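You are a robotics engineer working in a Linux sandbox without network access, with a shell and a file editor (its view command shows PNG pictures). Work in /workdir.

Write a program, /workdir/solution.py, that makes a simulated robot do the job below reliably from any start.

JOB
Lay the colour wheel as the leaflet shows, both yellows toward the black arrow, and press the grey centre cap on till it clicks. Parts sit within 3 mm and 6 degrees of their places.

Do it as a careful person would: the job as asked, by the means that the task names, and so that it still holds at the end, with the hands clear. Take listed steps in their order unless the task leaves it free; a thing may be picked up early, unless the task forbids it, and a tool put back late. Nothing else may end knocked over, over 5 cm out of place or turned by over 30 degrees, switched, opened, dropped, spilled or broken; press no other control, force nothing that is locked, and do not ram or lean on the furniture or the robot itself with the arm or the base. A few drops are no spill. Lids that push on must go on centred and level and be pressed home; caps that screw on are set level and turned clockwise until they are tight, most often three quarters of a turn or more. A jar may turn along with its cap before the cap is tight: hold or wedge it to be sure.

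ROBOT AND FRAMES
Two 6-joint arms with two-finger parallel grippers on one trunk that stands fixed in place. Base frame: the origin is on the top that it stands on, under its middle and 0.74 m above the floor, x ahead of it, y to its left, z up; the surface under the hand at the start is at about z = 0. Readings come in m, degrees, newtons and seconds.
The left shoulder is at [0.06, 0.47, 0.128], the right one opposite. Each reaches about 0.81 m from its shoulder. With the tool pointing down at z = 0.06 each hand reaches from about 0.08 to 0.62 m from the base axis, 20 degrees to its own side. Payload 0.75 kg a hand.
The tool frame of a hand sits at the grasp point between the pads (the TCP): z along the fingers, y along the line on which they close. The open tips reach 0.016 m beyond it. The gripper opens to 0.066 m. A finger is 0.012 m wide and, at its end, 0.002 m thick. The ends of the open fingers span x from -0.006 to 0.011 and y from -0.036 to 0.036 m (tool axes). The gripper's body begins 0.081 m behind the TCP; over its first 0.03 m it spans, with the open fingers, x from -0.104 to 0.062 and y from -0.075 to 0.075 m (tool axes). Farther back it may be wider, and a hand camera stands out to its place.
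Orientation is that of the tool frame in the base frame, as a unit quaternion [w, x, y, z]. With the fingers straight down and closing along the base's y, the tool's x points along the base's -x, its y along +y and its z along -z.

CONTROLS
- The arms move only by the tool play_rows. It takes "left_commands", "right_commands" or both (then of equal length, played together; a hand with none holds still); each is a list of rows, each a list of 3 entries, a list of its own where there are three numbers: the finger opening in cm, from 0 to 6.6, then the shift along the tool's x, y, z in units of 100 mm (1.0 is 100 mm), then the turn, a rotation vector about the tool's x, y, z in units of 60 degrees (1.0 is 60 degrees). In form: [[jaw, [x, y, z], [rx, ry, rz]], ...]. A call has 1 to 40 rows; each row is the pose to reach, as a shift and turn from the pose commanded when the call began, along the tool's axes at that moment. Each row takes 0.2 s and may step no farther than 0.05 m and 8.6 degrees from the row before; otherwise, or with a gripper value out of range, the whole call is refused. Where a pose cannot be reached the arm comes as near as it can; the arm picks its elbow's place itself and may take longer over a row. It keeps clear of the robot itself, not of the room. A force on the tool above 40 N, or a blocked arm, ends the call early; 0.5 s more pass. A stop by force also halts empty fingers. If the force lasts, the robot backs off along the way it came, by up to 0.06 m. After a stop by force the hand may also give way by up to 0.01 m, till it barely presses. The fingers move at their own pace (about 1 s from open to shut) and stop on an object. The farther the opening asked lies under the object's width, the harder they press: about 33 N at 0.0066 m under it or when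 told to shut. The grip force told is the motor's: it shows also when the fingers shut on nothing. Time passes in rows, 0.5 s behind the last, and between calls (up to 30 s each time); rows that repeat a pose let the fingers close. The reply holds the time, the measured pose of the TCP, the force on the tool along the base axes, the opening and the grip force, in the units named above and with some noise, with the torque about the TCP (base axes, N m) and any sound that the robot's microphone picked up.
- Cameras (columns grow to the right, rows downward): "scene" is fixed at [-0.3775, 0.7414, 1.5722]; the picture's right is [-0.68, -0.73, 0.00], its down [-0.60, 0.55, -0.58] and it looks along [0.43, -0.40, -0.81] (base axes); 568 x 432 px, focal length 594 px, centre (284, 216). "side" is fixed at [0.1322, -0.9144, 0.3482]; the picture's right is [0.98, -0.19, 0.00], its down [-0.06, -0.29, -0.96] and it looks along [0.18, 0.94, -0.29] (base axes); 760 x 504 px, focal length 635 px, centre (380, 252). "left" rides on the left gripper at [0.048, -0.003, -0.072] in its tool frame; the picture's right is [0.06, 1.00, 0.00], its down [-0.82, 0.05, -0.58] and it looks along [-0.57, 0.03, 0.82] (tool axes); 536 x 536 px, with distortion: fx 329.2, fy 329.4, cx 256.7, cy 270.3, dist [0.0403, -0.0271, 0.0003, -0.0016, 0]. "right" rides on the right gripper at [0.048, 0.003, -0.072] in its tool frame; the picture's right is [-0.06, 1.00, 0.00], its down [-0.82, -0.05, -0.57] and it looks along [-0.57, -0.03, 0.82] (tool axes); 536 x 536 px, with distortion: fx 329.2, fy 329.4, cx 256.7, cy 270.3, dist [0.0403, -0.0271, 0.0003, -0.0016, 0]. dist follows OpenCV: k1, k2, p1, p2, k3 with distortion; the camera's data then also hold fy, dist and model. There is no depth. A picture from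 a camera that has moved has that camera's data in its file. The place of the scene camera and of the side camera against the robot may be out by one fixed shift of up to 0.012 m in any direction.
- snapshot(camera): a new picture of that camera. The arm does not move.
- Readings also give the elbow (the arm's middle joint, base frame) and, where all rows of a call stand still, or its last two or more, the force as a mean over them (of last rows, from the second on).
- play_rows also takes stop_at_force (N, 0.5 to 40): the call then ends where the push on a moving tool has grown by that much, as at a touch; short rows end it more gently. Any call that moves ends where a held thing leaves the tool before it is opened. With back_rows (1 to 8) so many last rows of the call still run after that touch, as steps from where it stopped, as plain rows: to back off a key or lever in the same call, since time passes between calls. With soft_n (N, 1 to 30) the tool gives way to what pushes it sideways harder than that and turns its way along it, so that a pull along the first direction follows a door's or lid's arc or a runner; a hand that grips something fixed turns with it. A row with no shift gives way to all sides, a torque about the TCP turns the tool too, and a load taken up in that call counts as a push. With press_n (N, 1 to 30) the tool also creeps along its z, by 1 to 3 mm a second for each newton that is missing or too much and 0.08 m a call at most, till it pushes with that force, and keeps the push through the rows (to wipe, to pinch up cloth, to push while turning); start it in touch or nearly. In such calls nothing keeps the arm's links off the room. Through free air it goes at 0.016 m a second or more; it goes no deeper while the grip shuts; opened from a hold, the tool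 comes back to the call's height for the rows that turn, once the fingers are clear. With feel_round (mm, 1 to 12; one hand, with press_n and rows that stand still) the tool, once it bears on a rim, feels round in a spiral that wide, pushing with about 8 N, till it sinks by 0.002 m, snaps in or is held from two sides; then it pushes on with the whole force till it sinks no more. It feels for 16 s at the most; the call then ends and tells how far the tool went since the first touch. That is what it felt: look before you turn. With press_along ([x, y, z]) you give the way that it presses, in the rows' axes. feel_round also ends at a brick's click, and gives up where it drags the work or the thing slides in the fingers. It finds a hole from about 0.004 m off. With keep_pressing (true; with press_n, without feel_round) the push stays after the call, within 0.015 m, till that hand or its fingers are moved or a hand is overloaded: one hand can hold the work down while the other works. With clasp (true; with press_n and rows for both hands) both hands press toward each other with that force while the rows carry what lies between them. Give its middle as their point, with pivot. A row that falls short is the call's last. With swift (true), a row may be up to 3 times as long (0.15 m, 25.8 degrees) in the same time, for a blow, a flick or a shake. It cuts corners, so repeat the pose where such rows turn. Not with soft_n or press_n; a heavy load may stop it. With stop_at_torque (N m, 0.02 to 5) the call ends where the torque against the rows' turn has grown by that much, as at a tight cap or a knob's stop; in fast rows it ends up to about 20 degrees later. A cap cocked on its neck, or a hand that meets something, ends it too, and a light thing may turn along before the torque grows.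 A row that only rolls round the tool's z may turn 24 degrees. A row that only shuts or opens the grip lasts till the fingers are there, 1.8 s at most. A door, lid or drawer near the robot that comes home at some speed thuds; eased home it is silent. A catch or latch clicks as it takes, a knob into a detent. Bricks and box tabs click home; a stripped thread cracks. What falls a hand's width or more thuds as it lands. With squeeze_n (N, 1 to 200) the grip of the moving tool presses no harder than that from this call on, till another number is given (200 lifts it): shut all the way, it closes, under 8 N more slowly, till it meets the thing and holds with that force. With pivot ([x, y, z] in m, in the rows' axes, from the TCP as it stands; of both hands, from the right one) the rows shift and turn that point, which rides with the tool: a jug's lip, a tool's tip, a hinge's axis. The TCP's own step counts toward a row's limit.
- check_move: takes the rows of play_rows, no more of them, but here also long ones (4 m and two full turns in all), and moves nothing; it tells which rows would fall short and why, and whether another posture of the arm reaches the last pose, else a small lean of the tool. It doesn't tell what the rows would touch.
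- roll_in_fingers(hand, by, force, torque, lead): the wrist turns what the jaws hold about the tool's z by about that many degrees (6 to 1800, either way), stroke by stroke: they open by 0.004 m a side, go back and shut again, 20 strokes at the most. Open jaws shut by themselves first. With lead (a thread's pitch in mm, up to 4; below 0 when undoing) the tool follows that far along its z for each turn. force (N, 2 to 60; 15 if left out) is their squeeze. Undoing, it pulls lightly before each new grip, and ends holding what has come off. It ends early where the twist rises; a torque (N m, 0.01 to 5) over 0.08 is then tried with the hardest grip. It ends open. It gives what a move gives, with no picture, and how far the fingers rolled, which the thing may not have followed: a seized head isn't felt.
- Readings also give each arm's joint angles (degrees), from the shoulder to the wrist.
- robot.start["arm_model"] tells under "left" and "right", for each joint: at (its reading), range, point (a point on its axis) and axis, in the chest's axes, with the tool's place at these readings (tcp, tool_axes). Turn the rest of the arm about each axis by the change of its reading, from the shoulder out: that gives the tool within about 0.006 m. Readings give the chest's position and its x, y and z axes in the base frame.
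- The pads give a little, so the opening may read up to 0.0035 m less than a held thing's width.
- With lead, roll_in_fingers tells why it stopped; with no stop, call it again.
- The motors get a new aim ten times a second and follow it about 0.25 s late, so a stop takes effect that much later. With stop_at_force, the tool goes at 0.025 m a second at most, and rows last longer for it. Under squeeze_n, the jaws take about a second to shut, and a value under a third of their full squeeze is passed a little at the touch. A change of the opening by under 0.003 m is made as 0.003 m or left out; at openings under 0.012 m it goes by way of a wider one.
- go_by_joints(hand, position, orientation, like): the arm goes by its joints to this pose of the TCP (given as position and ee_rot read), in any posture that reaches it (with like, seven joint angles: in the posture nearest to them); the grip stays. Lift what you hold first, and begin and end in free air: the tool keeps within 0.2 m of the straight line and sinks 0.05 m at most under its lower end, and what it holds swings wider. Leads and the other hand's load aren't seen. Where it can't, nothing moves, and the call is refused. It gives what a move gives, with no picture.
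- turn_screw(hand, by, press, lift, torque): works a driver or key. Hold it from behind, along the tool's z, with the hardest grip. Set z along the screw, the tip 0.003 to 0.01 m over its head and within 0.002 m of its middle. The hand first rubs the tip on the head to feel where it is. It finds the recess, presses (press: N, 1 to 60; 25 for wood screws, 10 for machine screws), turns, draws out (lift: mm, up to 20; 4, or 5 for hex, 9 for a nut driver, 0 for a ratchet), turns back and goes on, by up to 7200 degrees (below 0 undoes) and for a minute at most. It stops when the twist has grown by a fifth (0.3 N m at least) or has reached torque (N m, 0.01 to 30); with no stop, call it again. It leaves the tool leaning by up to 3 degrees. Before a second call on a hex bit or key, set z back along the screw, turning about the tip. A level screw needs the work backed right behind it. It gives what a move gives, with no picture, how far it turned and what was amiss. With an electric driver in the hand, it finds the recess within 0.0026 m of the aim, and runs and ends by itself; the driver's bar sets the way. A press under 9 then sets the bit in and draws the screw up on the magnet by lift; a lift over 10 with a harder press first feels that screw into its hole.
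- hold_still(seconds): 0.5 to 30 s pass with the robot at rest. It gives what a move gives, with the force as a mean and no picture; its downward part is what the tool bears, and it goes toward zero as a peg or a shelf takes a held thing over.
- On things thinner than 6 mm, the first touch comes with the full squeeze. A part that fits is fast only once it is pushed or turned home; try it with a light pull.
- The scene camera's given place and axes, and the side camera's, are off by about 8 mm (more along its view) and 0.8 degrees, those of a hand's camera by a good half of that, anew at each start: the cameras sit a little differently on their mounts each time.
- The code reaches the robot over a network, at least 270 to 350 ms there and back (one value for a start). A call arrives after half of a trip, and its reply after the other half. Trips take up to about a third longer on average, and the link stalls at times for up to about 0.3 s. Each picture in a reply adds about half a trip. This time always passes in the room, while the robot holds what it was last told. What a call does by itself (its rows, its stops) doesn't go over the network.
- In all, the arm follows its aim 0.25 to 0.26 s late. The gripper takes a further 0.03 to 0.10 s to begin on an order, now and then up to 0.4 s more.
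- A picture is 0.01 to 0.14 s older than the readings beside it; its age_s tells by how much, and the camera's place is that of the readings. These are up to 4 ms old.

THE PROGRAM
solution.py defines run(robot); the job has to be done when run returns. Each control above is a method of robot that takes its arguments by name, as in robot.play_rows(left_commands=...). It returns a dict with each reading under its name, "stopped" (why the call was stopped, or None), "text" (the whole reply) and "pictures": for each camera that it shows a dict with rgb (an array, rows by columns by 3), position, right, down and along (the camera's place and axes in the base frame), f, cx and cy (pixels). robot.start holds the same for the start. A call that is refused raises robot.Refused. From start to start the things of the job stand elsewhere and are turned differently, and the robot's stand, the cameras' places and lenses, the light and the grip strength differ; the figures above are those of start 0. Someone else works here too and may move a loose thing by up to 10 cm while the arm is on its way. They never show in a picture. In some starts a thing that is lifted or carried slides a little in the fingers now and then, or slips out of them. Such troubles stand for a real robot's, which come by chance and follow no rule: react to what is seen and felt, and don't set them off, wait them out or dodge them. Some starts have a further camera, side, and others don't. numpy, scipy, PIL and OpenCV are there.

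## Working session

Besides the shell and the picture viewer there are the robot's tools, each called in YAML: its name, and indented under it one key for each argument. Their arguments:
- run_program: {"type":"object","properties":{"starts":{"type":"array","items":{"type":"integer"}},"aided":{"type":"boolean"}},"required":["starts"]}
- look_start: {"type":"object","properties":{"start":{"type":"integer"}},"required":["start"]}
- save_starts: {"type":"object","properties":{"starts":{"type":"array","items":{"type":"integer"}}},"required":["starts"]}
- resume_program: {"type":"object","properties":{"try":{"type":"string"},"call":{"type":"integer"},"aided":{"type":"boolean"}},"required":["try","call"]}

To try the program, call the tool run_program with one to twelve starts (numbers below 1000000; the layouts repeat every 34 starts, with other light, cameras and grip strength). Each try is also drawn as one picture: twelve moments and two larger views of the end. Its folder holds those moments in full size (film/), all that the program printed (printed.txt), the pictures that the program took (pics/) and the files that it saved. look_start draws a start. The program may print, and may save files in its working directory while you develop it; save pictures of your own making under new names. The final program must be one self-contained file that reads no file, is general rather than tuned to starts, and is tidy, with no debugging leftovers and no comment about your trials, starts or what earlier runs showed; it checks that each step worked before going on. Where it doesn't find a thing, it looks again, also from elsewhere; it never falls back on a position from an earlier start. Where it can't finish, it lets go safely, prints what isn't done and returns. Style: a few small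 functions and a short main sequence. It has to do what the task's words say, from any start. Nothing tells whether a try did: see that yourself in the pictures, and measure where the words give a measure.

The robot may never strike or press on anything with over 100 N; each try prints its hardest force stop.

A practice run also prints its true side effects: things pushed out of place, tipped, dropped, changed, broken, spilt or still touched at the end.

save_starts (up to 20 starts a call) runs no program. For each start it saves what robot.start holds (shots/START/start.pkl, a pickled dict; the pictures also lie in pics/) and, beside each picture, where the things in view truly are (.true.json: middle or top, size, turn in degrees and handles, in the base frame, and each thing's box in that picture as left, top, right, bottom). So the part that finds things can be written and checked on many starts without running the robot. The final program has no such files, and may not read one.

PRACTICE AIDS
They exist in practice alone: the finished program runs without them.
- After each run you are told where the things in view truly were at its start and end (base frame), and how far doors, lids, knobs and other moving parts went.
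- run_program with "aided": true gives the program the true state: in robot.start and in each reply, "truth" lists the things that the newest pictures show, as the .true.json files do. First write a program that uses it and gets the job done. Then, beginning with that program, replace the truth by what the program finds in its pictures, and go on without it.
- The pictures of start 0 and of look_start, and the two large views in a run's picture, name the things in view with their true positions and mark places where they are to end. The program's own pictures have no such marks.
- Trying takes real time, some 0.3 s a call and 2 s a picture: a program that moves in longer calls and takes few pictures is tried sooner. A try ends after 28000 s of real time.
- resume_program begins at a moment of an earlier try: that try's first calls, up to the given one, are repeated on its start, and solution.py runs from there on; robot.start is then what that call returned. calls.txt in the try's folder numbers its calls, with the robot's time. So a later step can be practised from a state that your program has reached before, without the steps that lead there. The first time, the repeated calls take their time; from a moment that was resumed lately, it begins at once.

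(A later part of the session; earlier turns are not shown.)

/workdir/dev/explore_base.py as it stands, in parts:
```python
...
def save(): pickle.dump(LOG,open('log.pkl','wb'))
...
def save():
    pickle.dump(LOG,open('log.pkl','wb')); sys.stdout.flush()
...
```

View /workdir/v/end0.jpg

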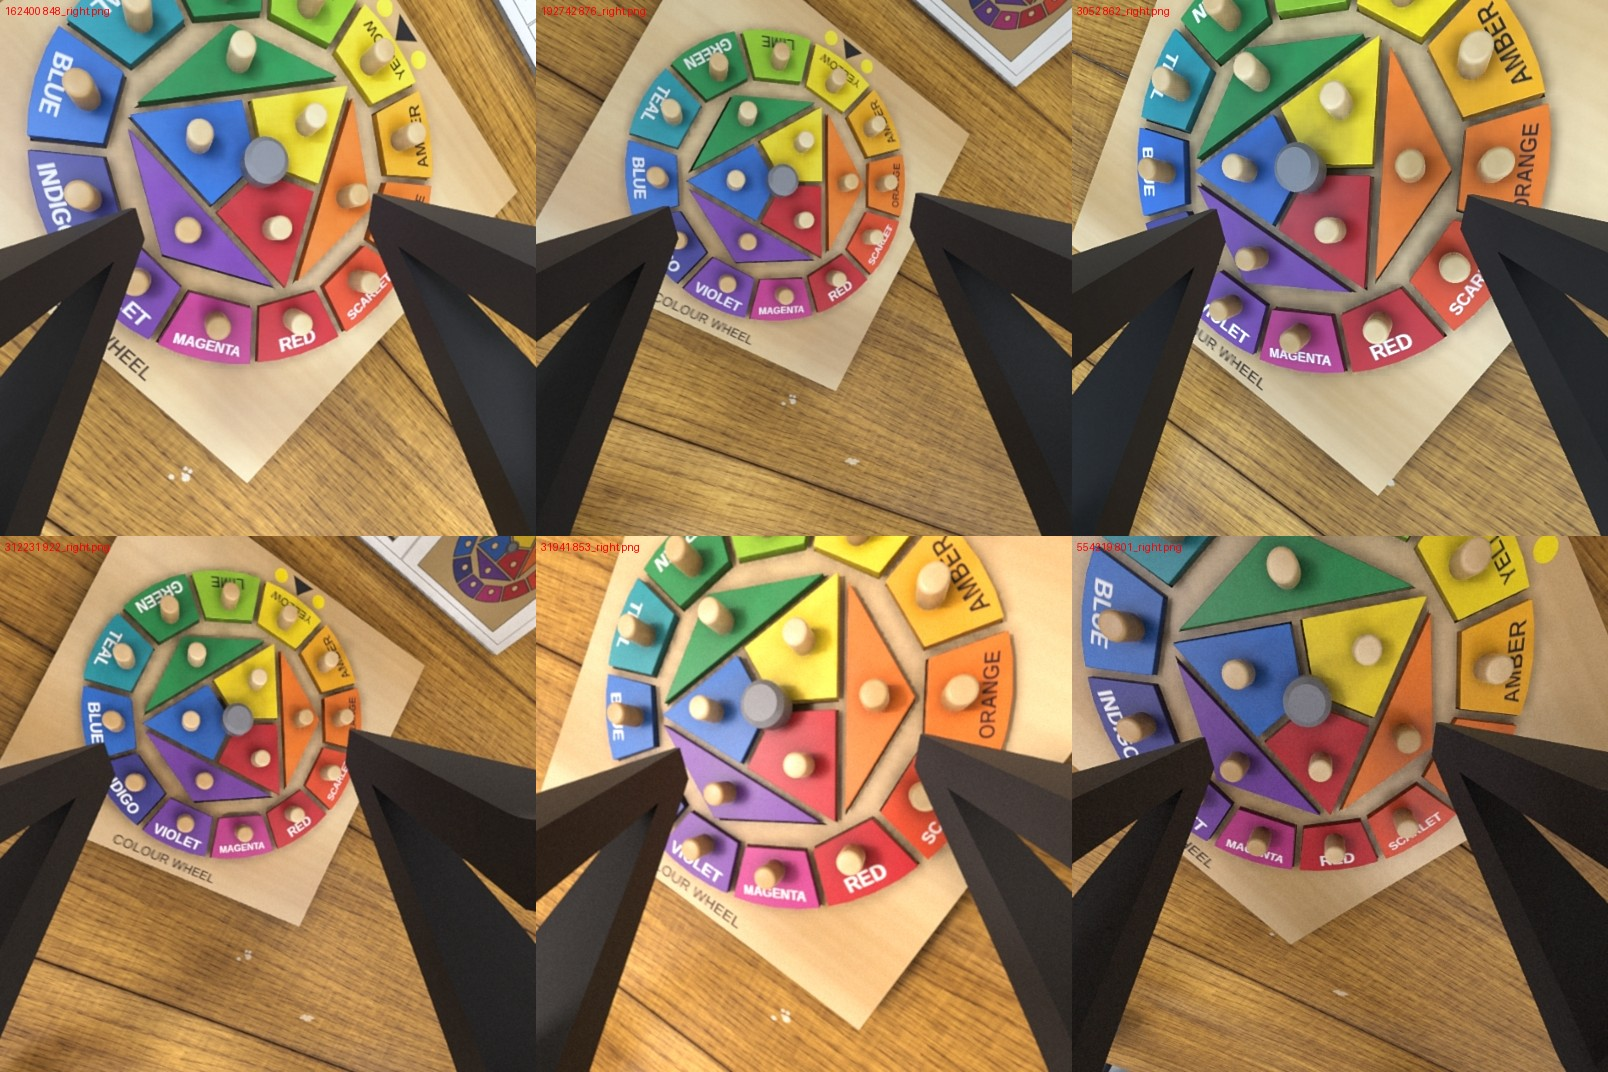

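View /workdir/v/end1.jpg

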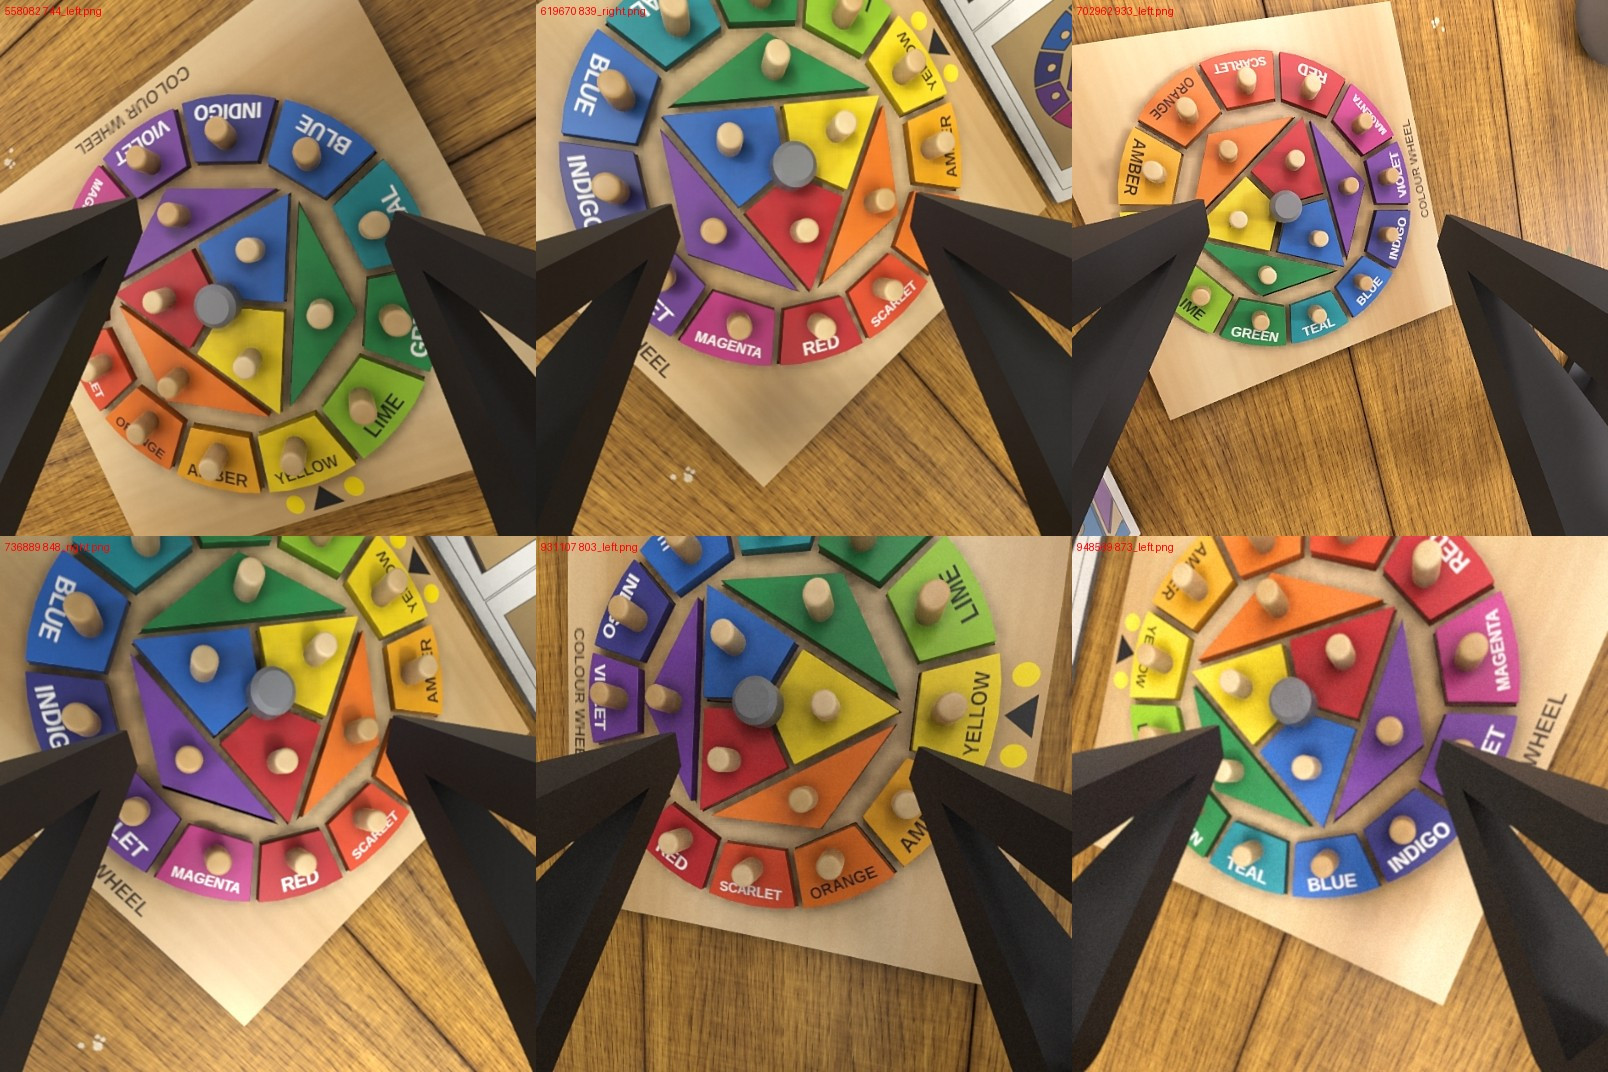

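```bash
cd /workdir; python3 - <<'E'
import glob,os
import numpy as np, cv2
from PIL import Image, ImageDraw
ds=sorted(glob.glob('runs/054_start*'))
W=420
M=Image.new('RGB',(W*4,W*3))
for i,d in enumerate(ds):
    ps=sorted(glob.glob(d+'/pics/*.png'),key=lambda p:int(os.path.basename(p).split('_')[0]))
    best=None
    for p in ps[-5:]:
        a=np.array(Image.open(p).convert('RGB'))
        h=cv2.cvtColor(a,cv2.COLOR_RGB2HSV)
        m=(h[...,1]>90)&(h[...,2]>70)
        lime=(m&(h[...,0]>34)&(h[...,0]<52)); teal=(m&(h[...,0]>86)&(h[...,0]<101)); gr=(m&(h[...,0]>=55)&(h[...,0]<=84))
        allm=lime|teal|gr
        edge=allm[:3].sum()+allm[-3:].sum()+allm[:,:3].sum()+allm[:,-3:].sum()
        s=min(lime.sum(),teal.sum())-20*edge
        if best is None or s>best[0]: best=(s,p)
    im=Image.open(best[1]).convert('RGB').resize((W,W),Image.LANCZOS)
    ImageDraw.Draw(im).text((5,5),d.split('start')[1]+' '+os.path.basename(best[1]),fill=(255,0,0))
    M.paste(im,((i%4)*W,(i//4)*W))
M.save('v/end2.jpg',quality=92)
E
grep -n -i -E "snap[^s]|click|sound" solution.py; sed -n '/^def run(/,$p' solution.py
```

```text
1339:        if "snap" in arm.heard or "click" in arm.heard:
1346:    """Centre the cap over the pin, press it on till it clicks and let go."""
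def run(robot):
    table = Table(robot)
    try:
        survey(table)
        for parts in accumulate(table.steps):
            complete(table, parts)
    except (GiveUp, Stopped, robot.Refused, ValueError) as reason:
        print(f"Stopped: {reason}. Not done:", ", ".join(part.name for part in table.loose()))
        with suppress(Stopped, robot.Refused):
            empty_hands(table)
    with suppress(Stopped, robot.Refused):
        table.use(None)
```

View /workdir/v/end2.jpg

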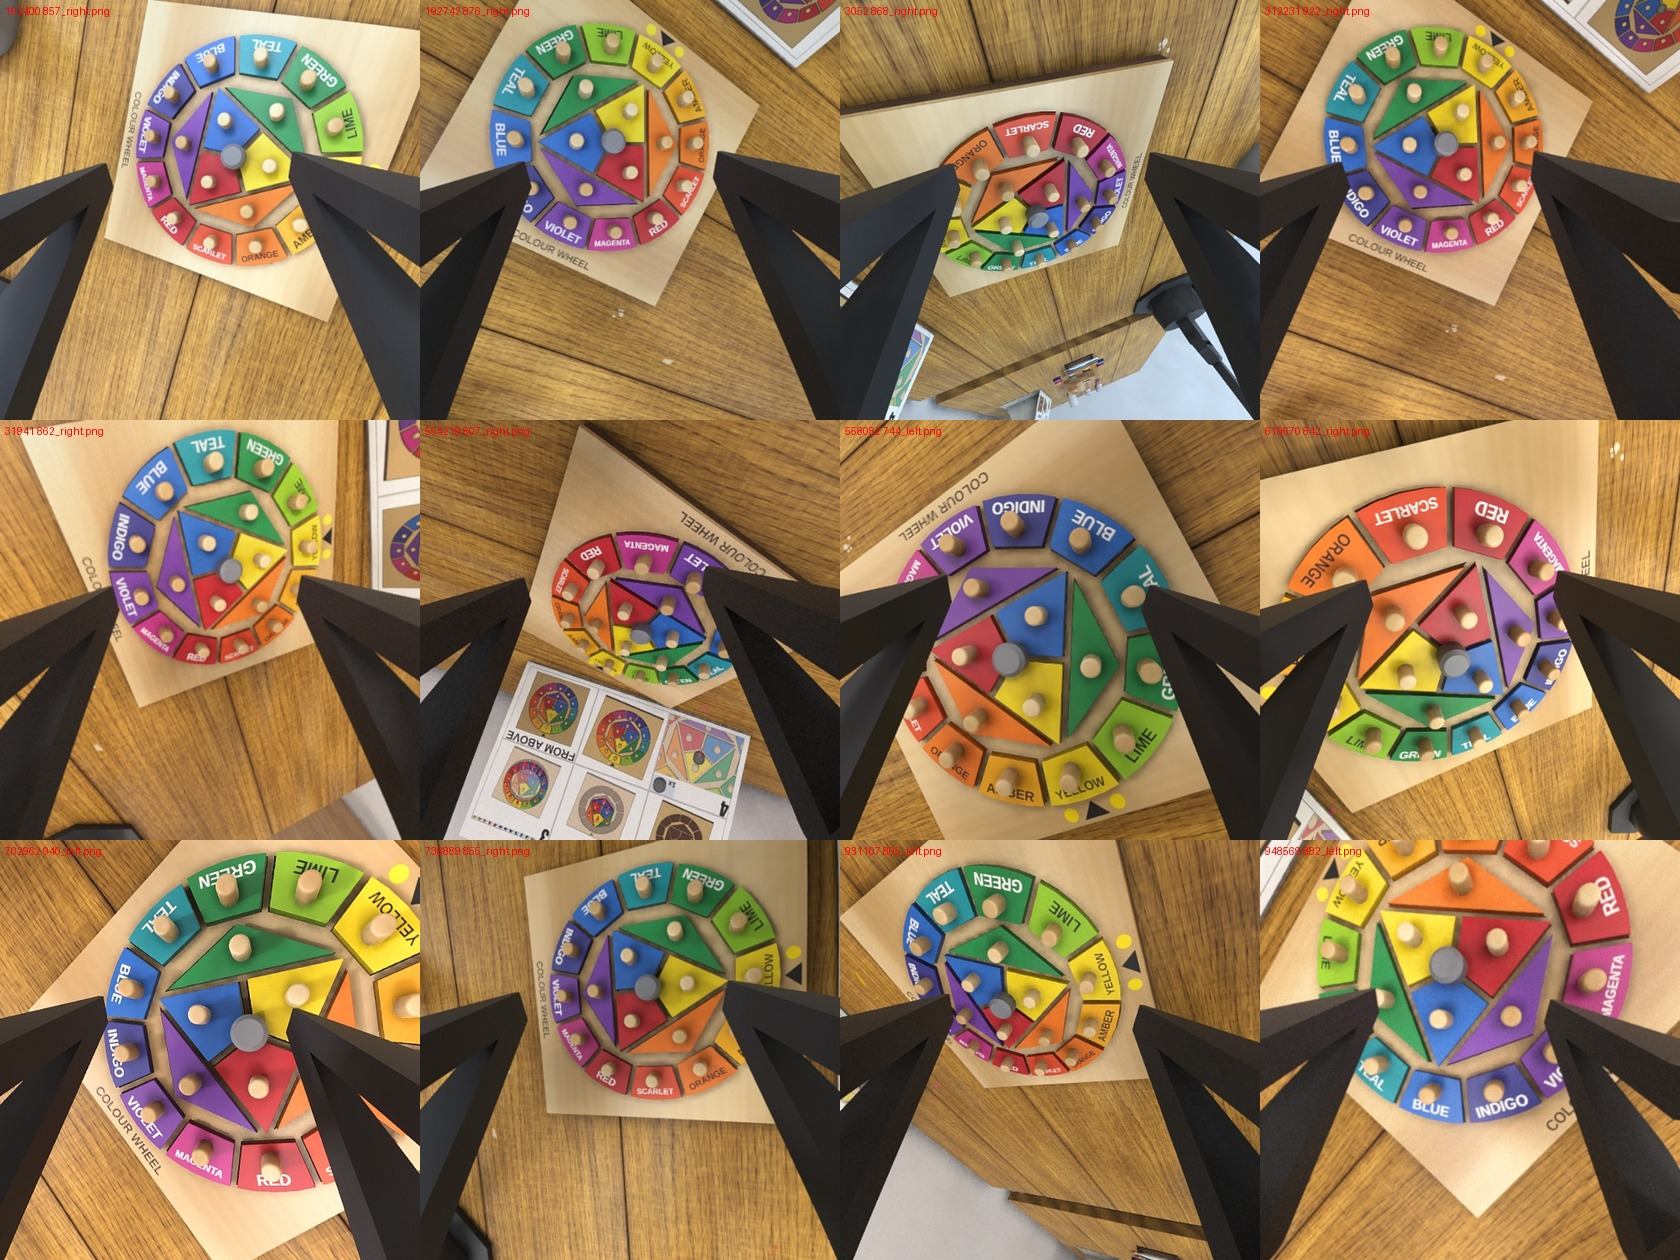

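```bash
cd /workdir; sed -n 1325,1385p solution.py; python3 -m py_compile solution.py && echo compiles; cmp solution.py runs/054_start162400/solution.py && echo "identical to the tried file"
```

```text
        grip.slide(shift(z=0.025) @ grip.pose())
    raise Setback("it does not go into its pocket")


def press_home(grip, seat):
    """Lower the cap, and press ever harder once the pin is in its hole. Tells whether it went home."""
    arm = grip.arm
    for force in (0, 1, 2, 2, 3, 4, 6, 8, 11, 14):
        height = grip.pose()[2, 3] - seat[2, 3]
        if force > 2 and height > PIN_OUT - 0.002:
            return False
        heights = np.linspace(height, max(-0.001, min(height, PIN_OUT) - 0.003), 8)
        with suppress(Stopped):
            arm.wriggle([arm.pushing(seat @ shift(z=z), grip.held, -force * Z) for z in heights], 0.6)
        if "snap" in arm.heard or "click" in arm.heard:
            return True
    seat = grip.see_seat()
    return grip.pose()[2, 3] - seat[2, 3] < 0.0015


def cap_on(grip, seat):
    """Centre the cap over the pin, press it on till it clicks and let go."""
    grip.carry(seat)
    seat = grip.see_seat()
    for _ in range(5):
        grip.arm.settle(seat @ shift(z=PIN_OUT + 0.015) @ inv(grip.held), 0.001)
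        seat = grip.see_seat()
        approach(grip, seat @ shift(z=PIN_OUT + 0.004), 0.0007)
        if press_home(grip, seat):
            grip.part.seated = True
            grip.arm.play([grip.arm.q] * 2)
            grip.release()
            return
        grip.slide(shift(z=0.015) @ grip.pose())
    raise Setback("it does not go onto the pin")


# ---------------------------------------------------------------- the job

class GiveUp(Exception):
    """The job cannot be finished."""


def calibrate_arms(table):
    """Calibrate both arms on the board. Gives their sightings of it, if it lay still all the while."""
    board, first, sightings = table.board, table.arms[0], []
    for arm in table.arms:
        table.use(arm)
        arm.errors = np.zeros(len(ARM_LEEWAY))
        arm.swing(arm.around(-50, 0.35, 0.28, 10))
        found = (sightings or find_board(arm, board)) and calibrate(arm, board, bool(sightings))
        if not found:
            return None
        sightings += found
    table.use(first)
    first.swing(first.around(-50, 0.35, 0.28, 10))
    T, share = board.search(view_from(first, sightings[0][0]), board.pose, 0.02, [0])
    return sightings if share > 0.5 and distance(T, board.pose) < 0.004 else None


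def survey(table):
compiles
identical to the tried file
```

```bash
cd /workdir; sed -n '/    def release(/,/^$/p;/    def see_seat(/,/^$/p;/    def wriggle(/,/^$/p;/^def approach(/,/^$/p' solution.py; python3 - <<'E'
import glob,itertools
for d in sorted(glob.glob('runs/054_start*')):
    L=[l.split() for l in open(d+'/calls.txt') if l.strip() and l.split()[0].isdigit()]
    s=''.join('S' if l[3].startswith('snap') else 'p' if l[3].startswith('play') else '?' for l in L[-48:])
    print(d[9:].ljust(13),s)
E
ls -d runs/053_* | head -3; d=$(ls -d runs/053_* | head -1); tail -n 22 $d/printed.txt | cut -c1-170; tail -n 48 $d/calls.txt | awk '{printf "%s", ($4=="snapshot"?"S":"p")}'; echo
```

```text
    def wriggle(self, path, sinking):
        """Go along a path in touch with something; the base and the wrist quiver against the friction."""
        lead = friction(self.q) * np.clip(np.diff([self.q, *path], axis=0) / 0.03, -1, 1)
        lead[:, 1] = sinking * friction(self.q)[1]
        self.play([*path + lead + [QUIVER[k % 4] for k in range(len(path))], path[-1]])

    def see_seat(self):
        """Where the part has to go, from the same picture that shows how it is held."""
        seat = see_board(self.table, self.look(), self.shape.solids(self.pose())) @ self.part.seat
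        return seat @ turn(Z, yaw_of(self.pose()) - yaw_of(seat)) if self.shape is CAP else seat

    def release(self):
        self.part.pose, self.table.grip = self.pose(), None
        let_go(self.arm, self.shape)

def approach(grip, T, within):
    for _ in range(6):
        grip.slide(T)
        if distance(grip.pose(), T) < within:
            return

start162400   pppppppSppppppSpSpppSppppppppppppppppSpSpSpSppSp
start192742   ppSppppSppSppppSppppppppppppppppppppSpSpSpSpSppp
start3052     pSppppSpppppppppSppppSpSpSpppppppppppSpSpSpSpSpp
start312231   pppSppppSpSppppSppppppppppppppppppppSpSpSpSpSppp
start31941    ppSpppppppppSppppSpSppSpppppppppppppSpSppSpSpSpp
start554219   SpSpSpSppppSpppppSpSpSpppppppppppppSppSpSpSpSppp
start558082   pSpSppSpSpSpSppppSppSpppSppppppppppppSpSpSpSpSpp
start619670   SpSpSpppSppppSpSppppSpppppppppppppppSppSpSpSpSpp
start702962   pSpSppSpSpSpppppSppSpSpppppppppppppSppSpSpSpSppp
start736889   pppppppppSppppSppSppppSppppppppppppSppSpSpSpSppp
start931107   ppSppSpppppSpSppppSppppppppppppppppSpSpSppSpSppp
start948569   pSppSpSppSppppSpSpSppppppppppppppppSpSpSppSpSppp
runs/053_start376804
runs/053_start4094
runs/053_start543210
pppSpppppppppSpppppSpSpSpppppppppppppSpSpSpSppSp
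```

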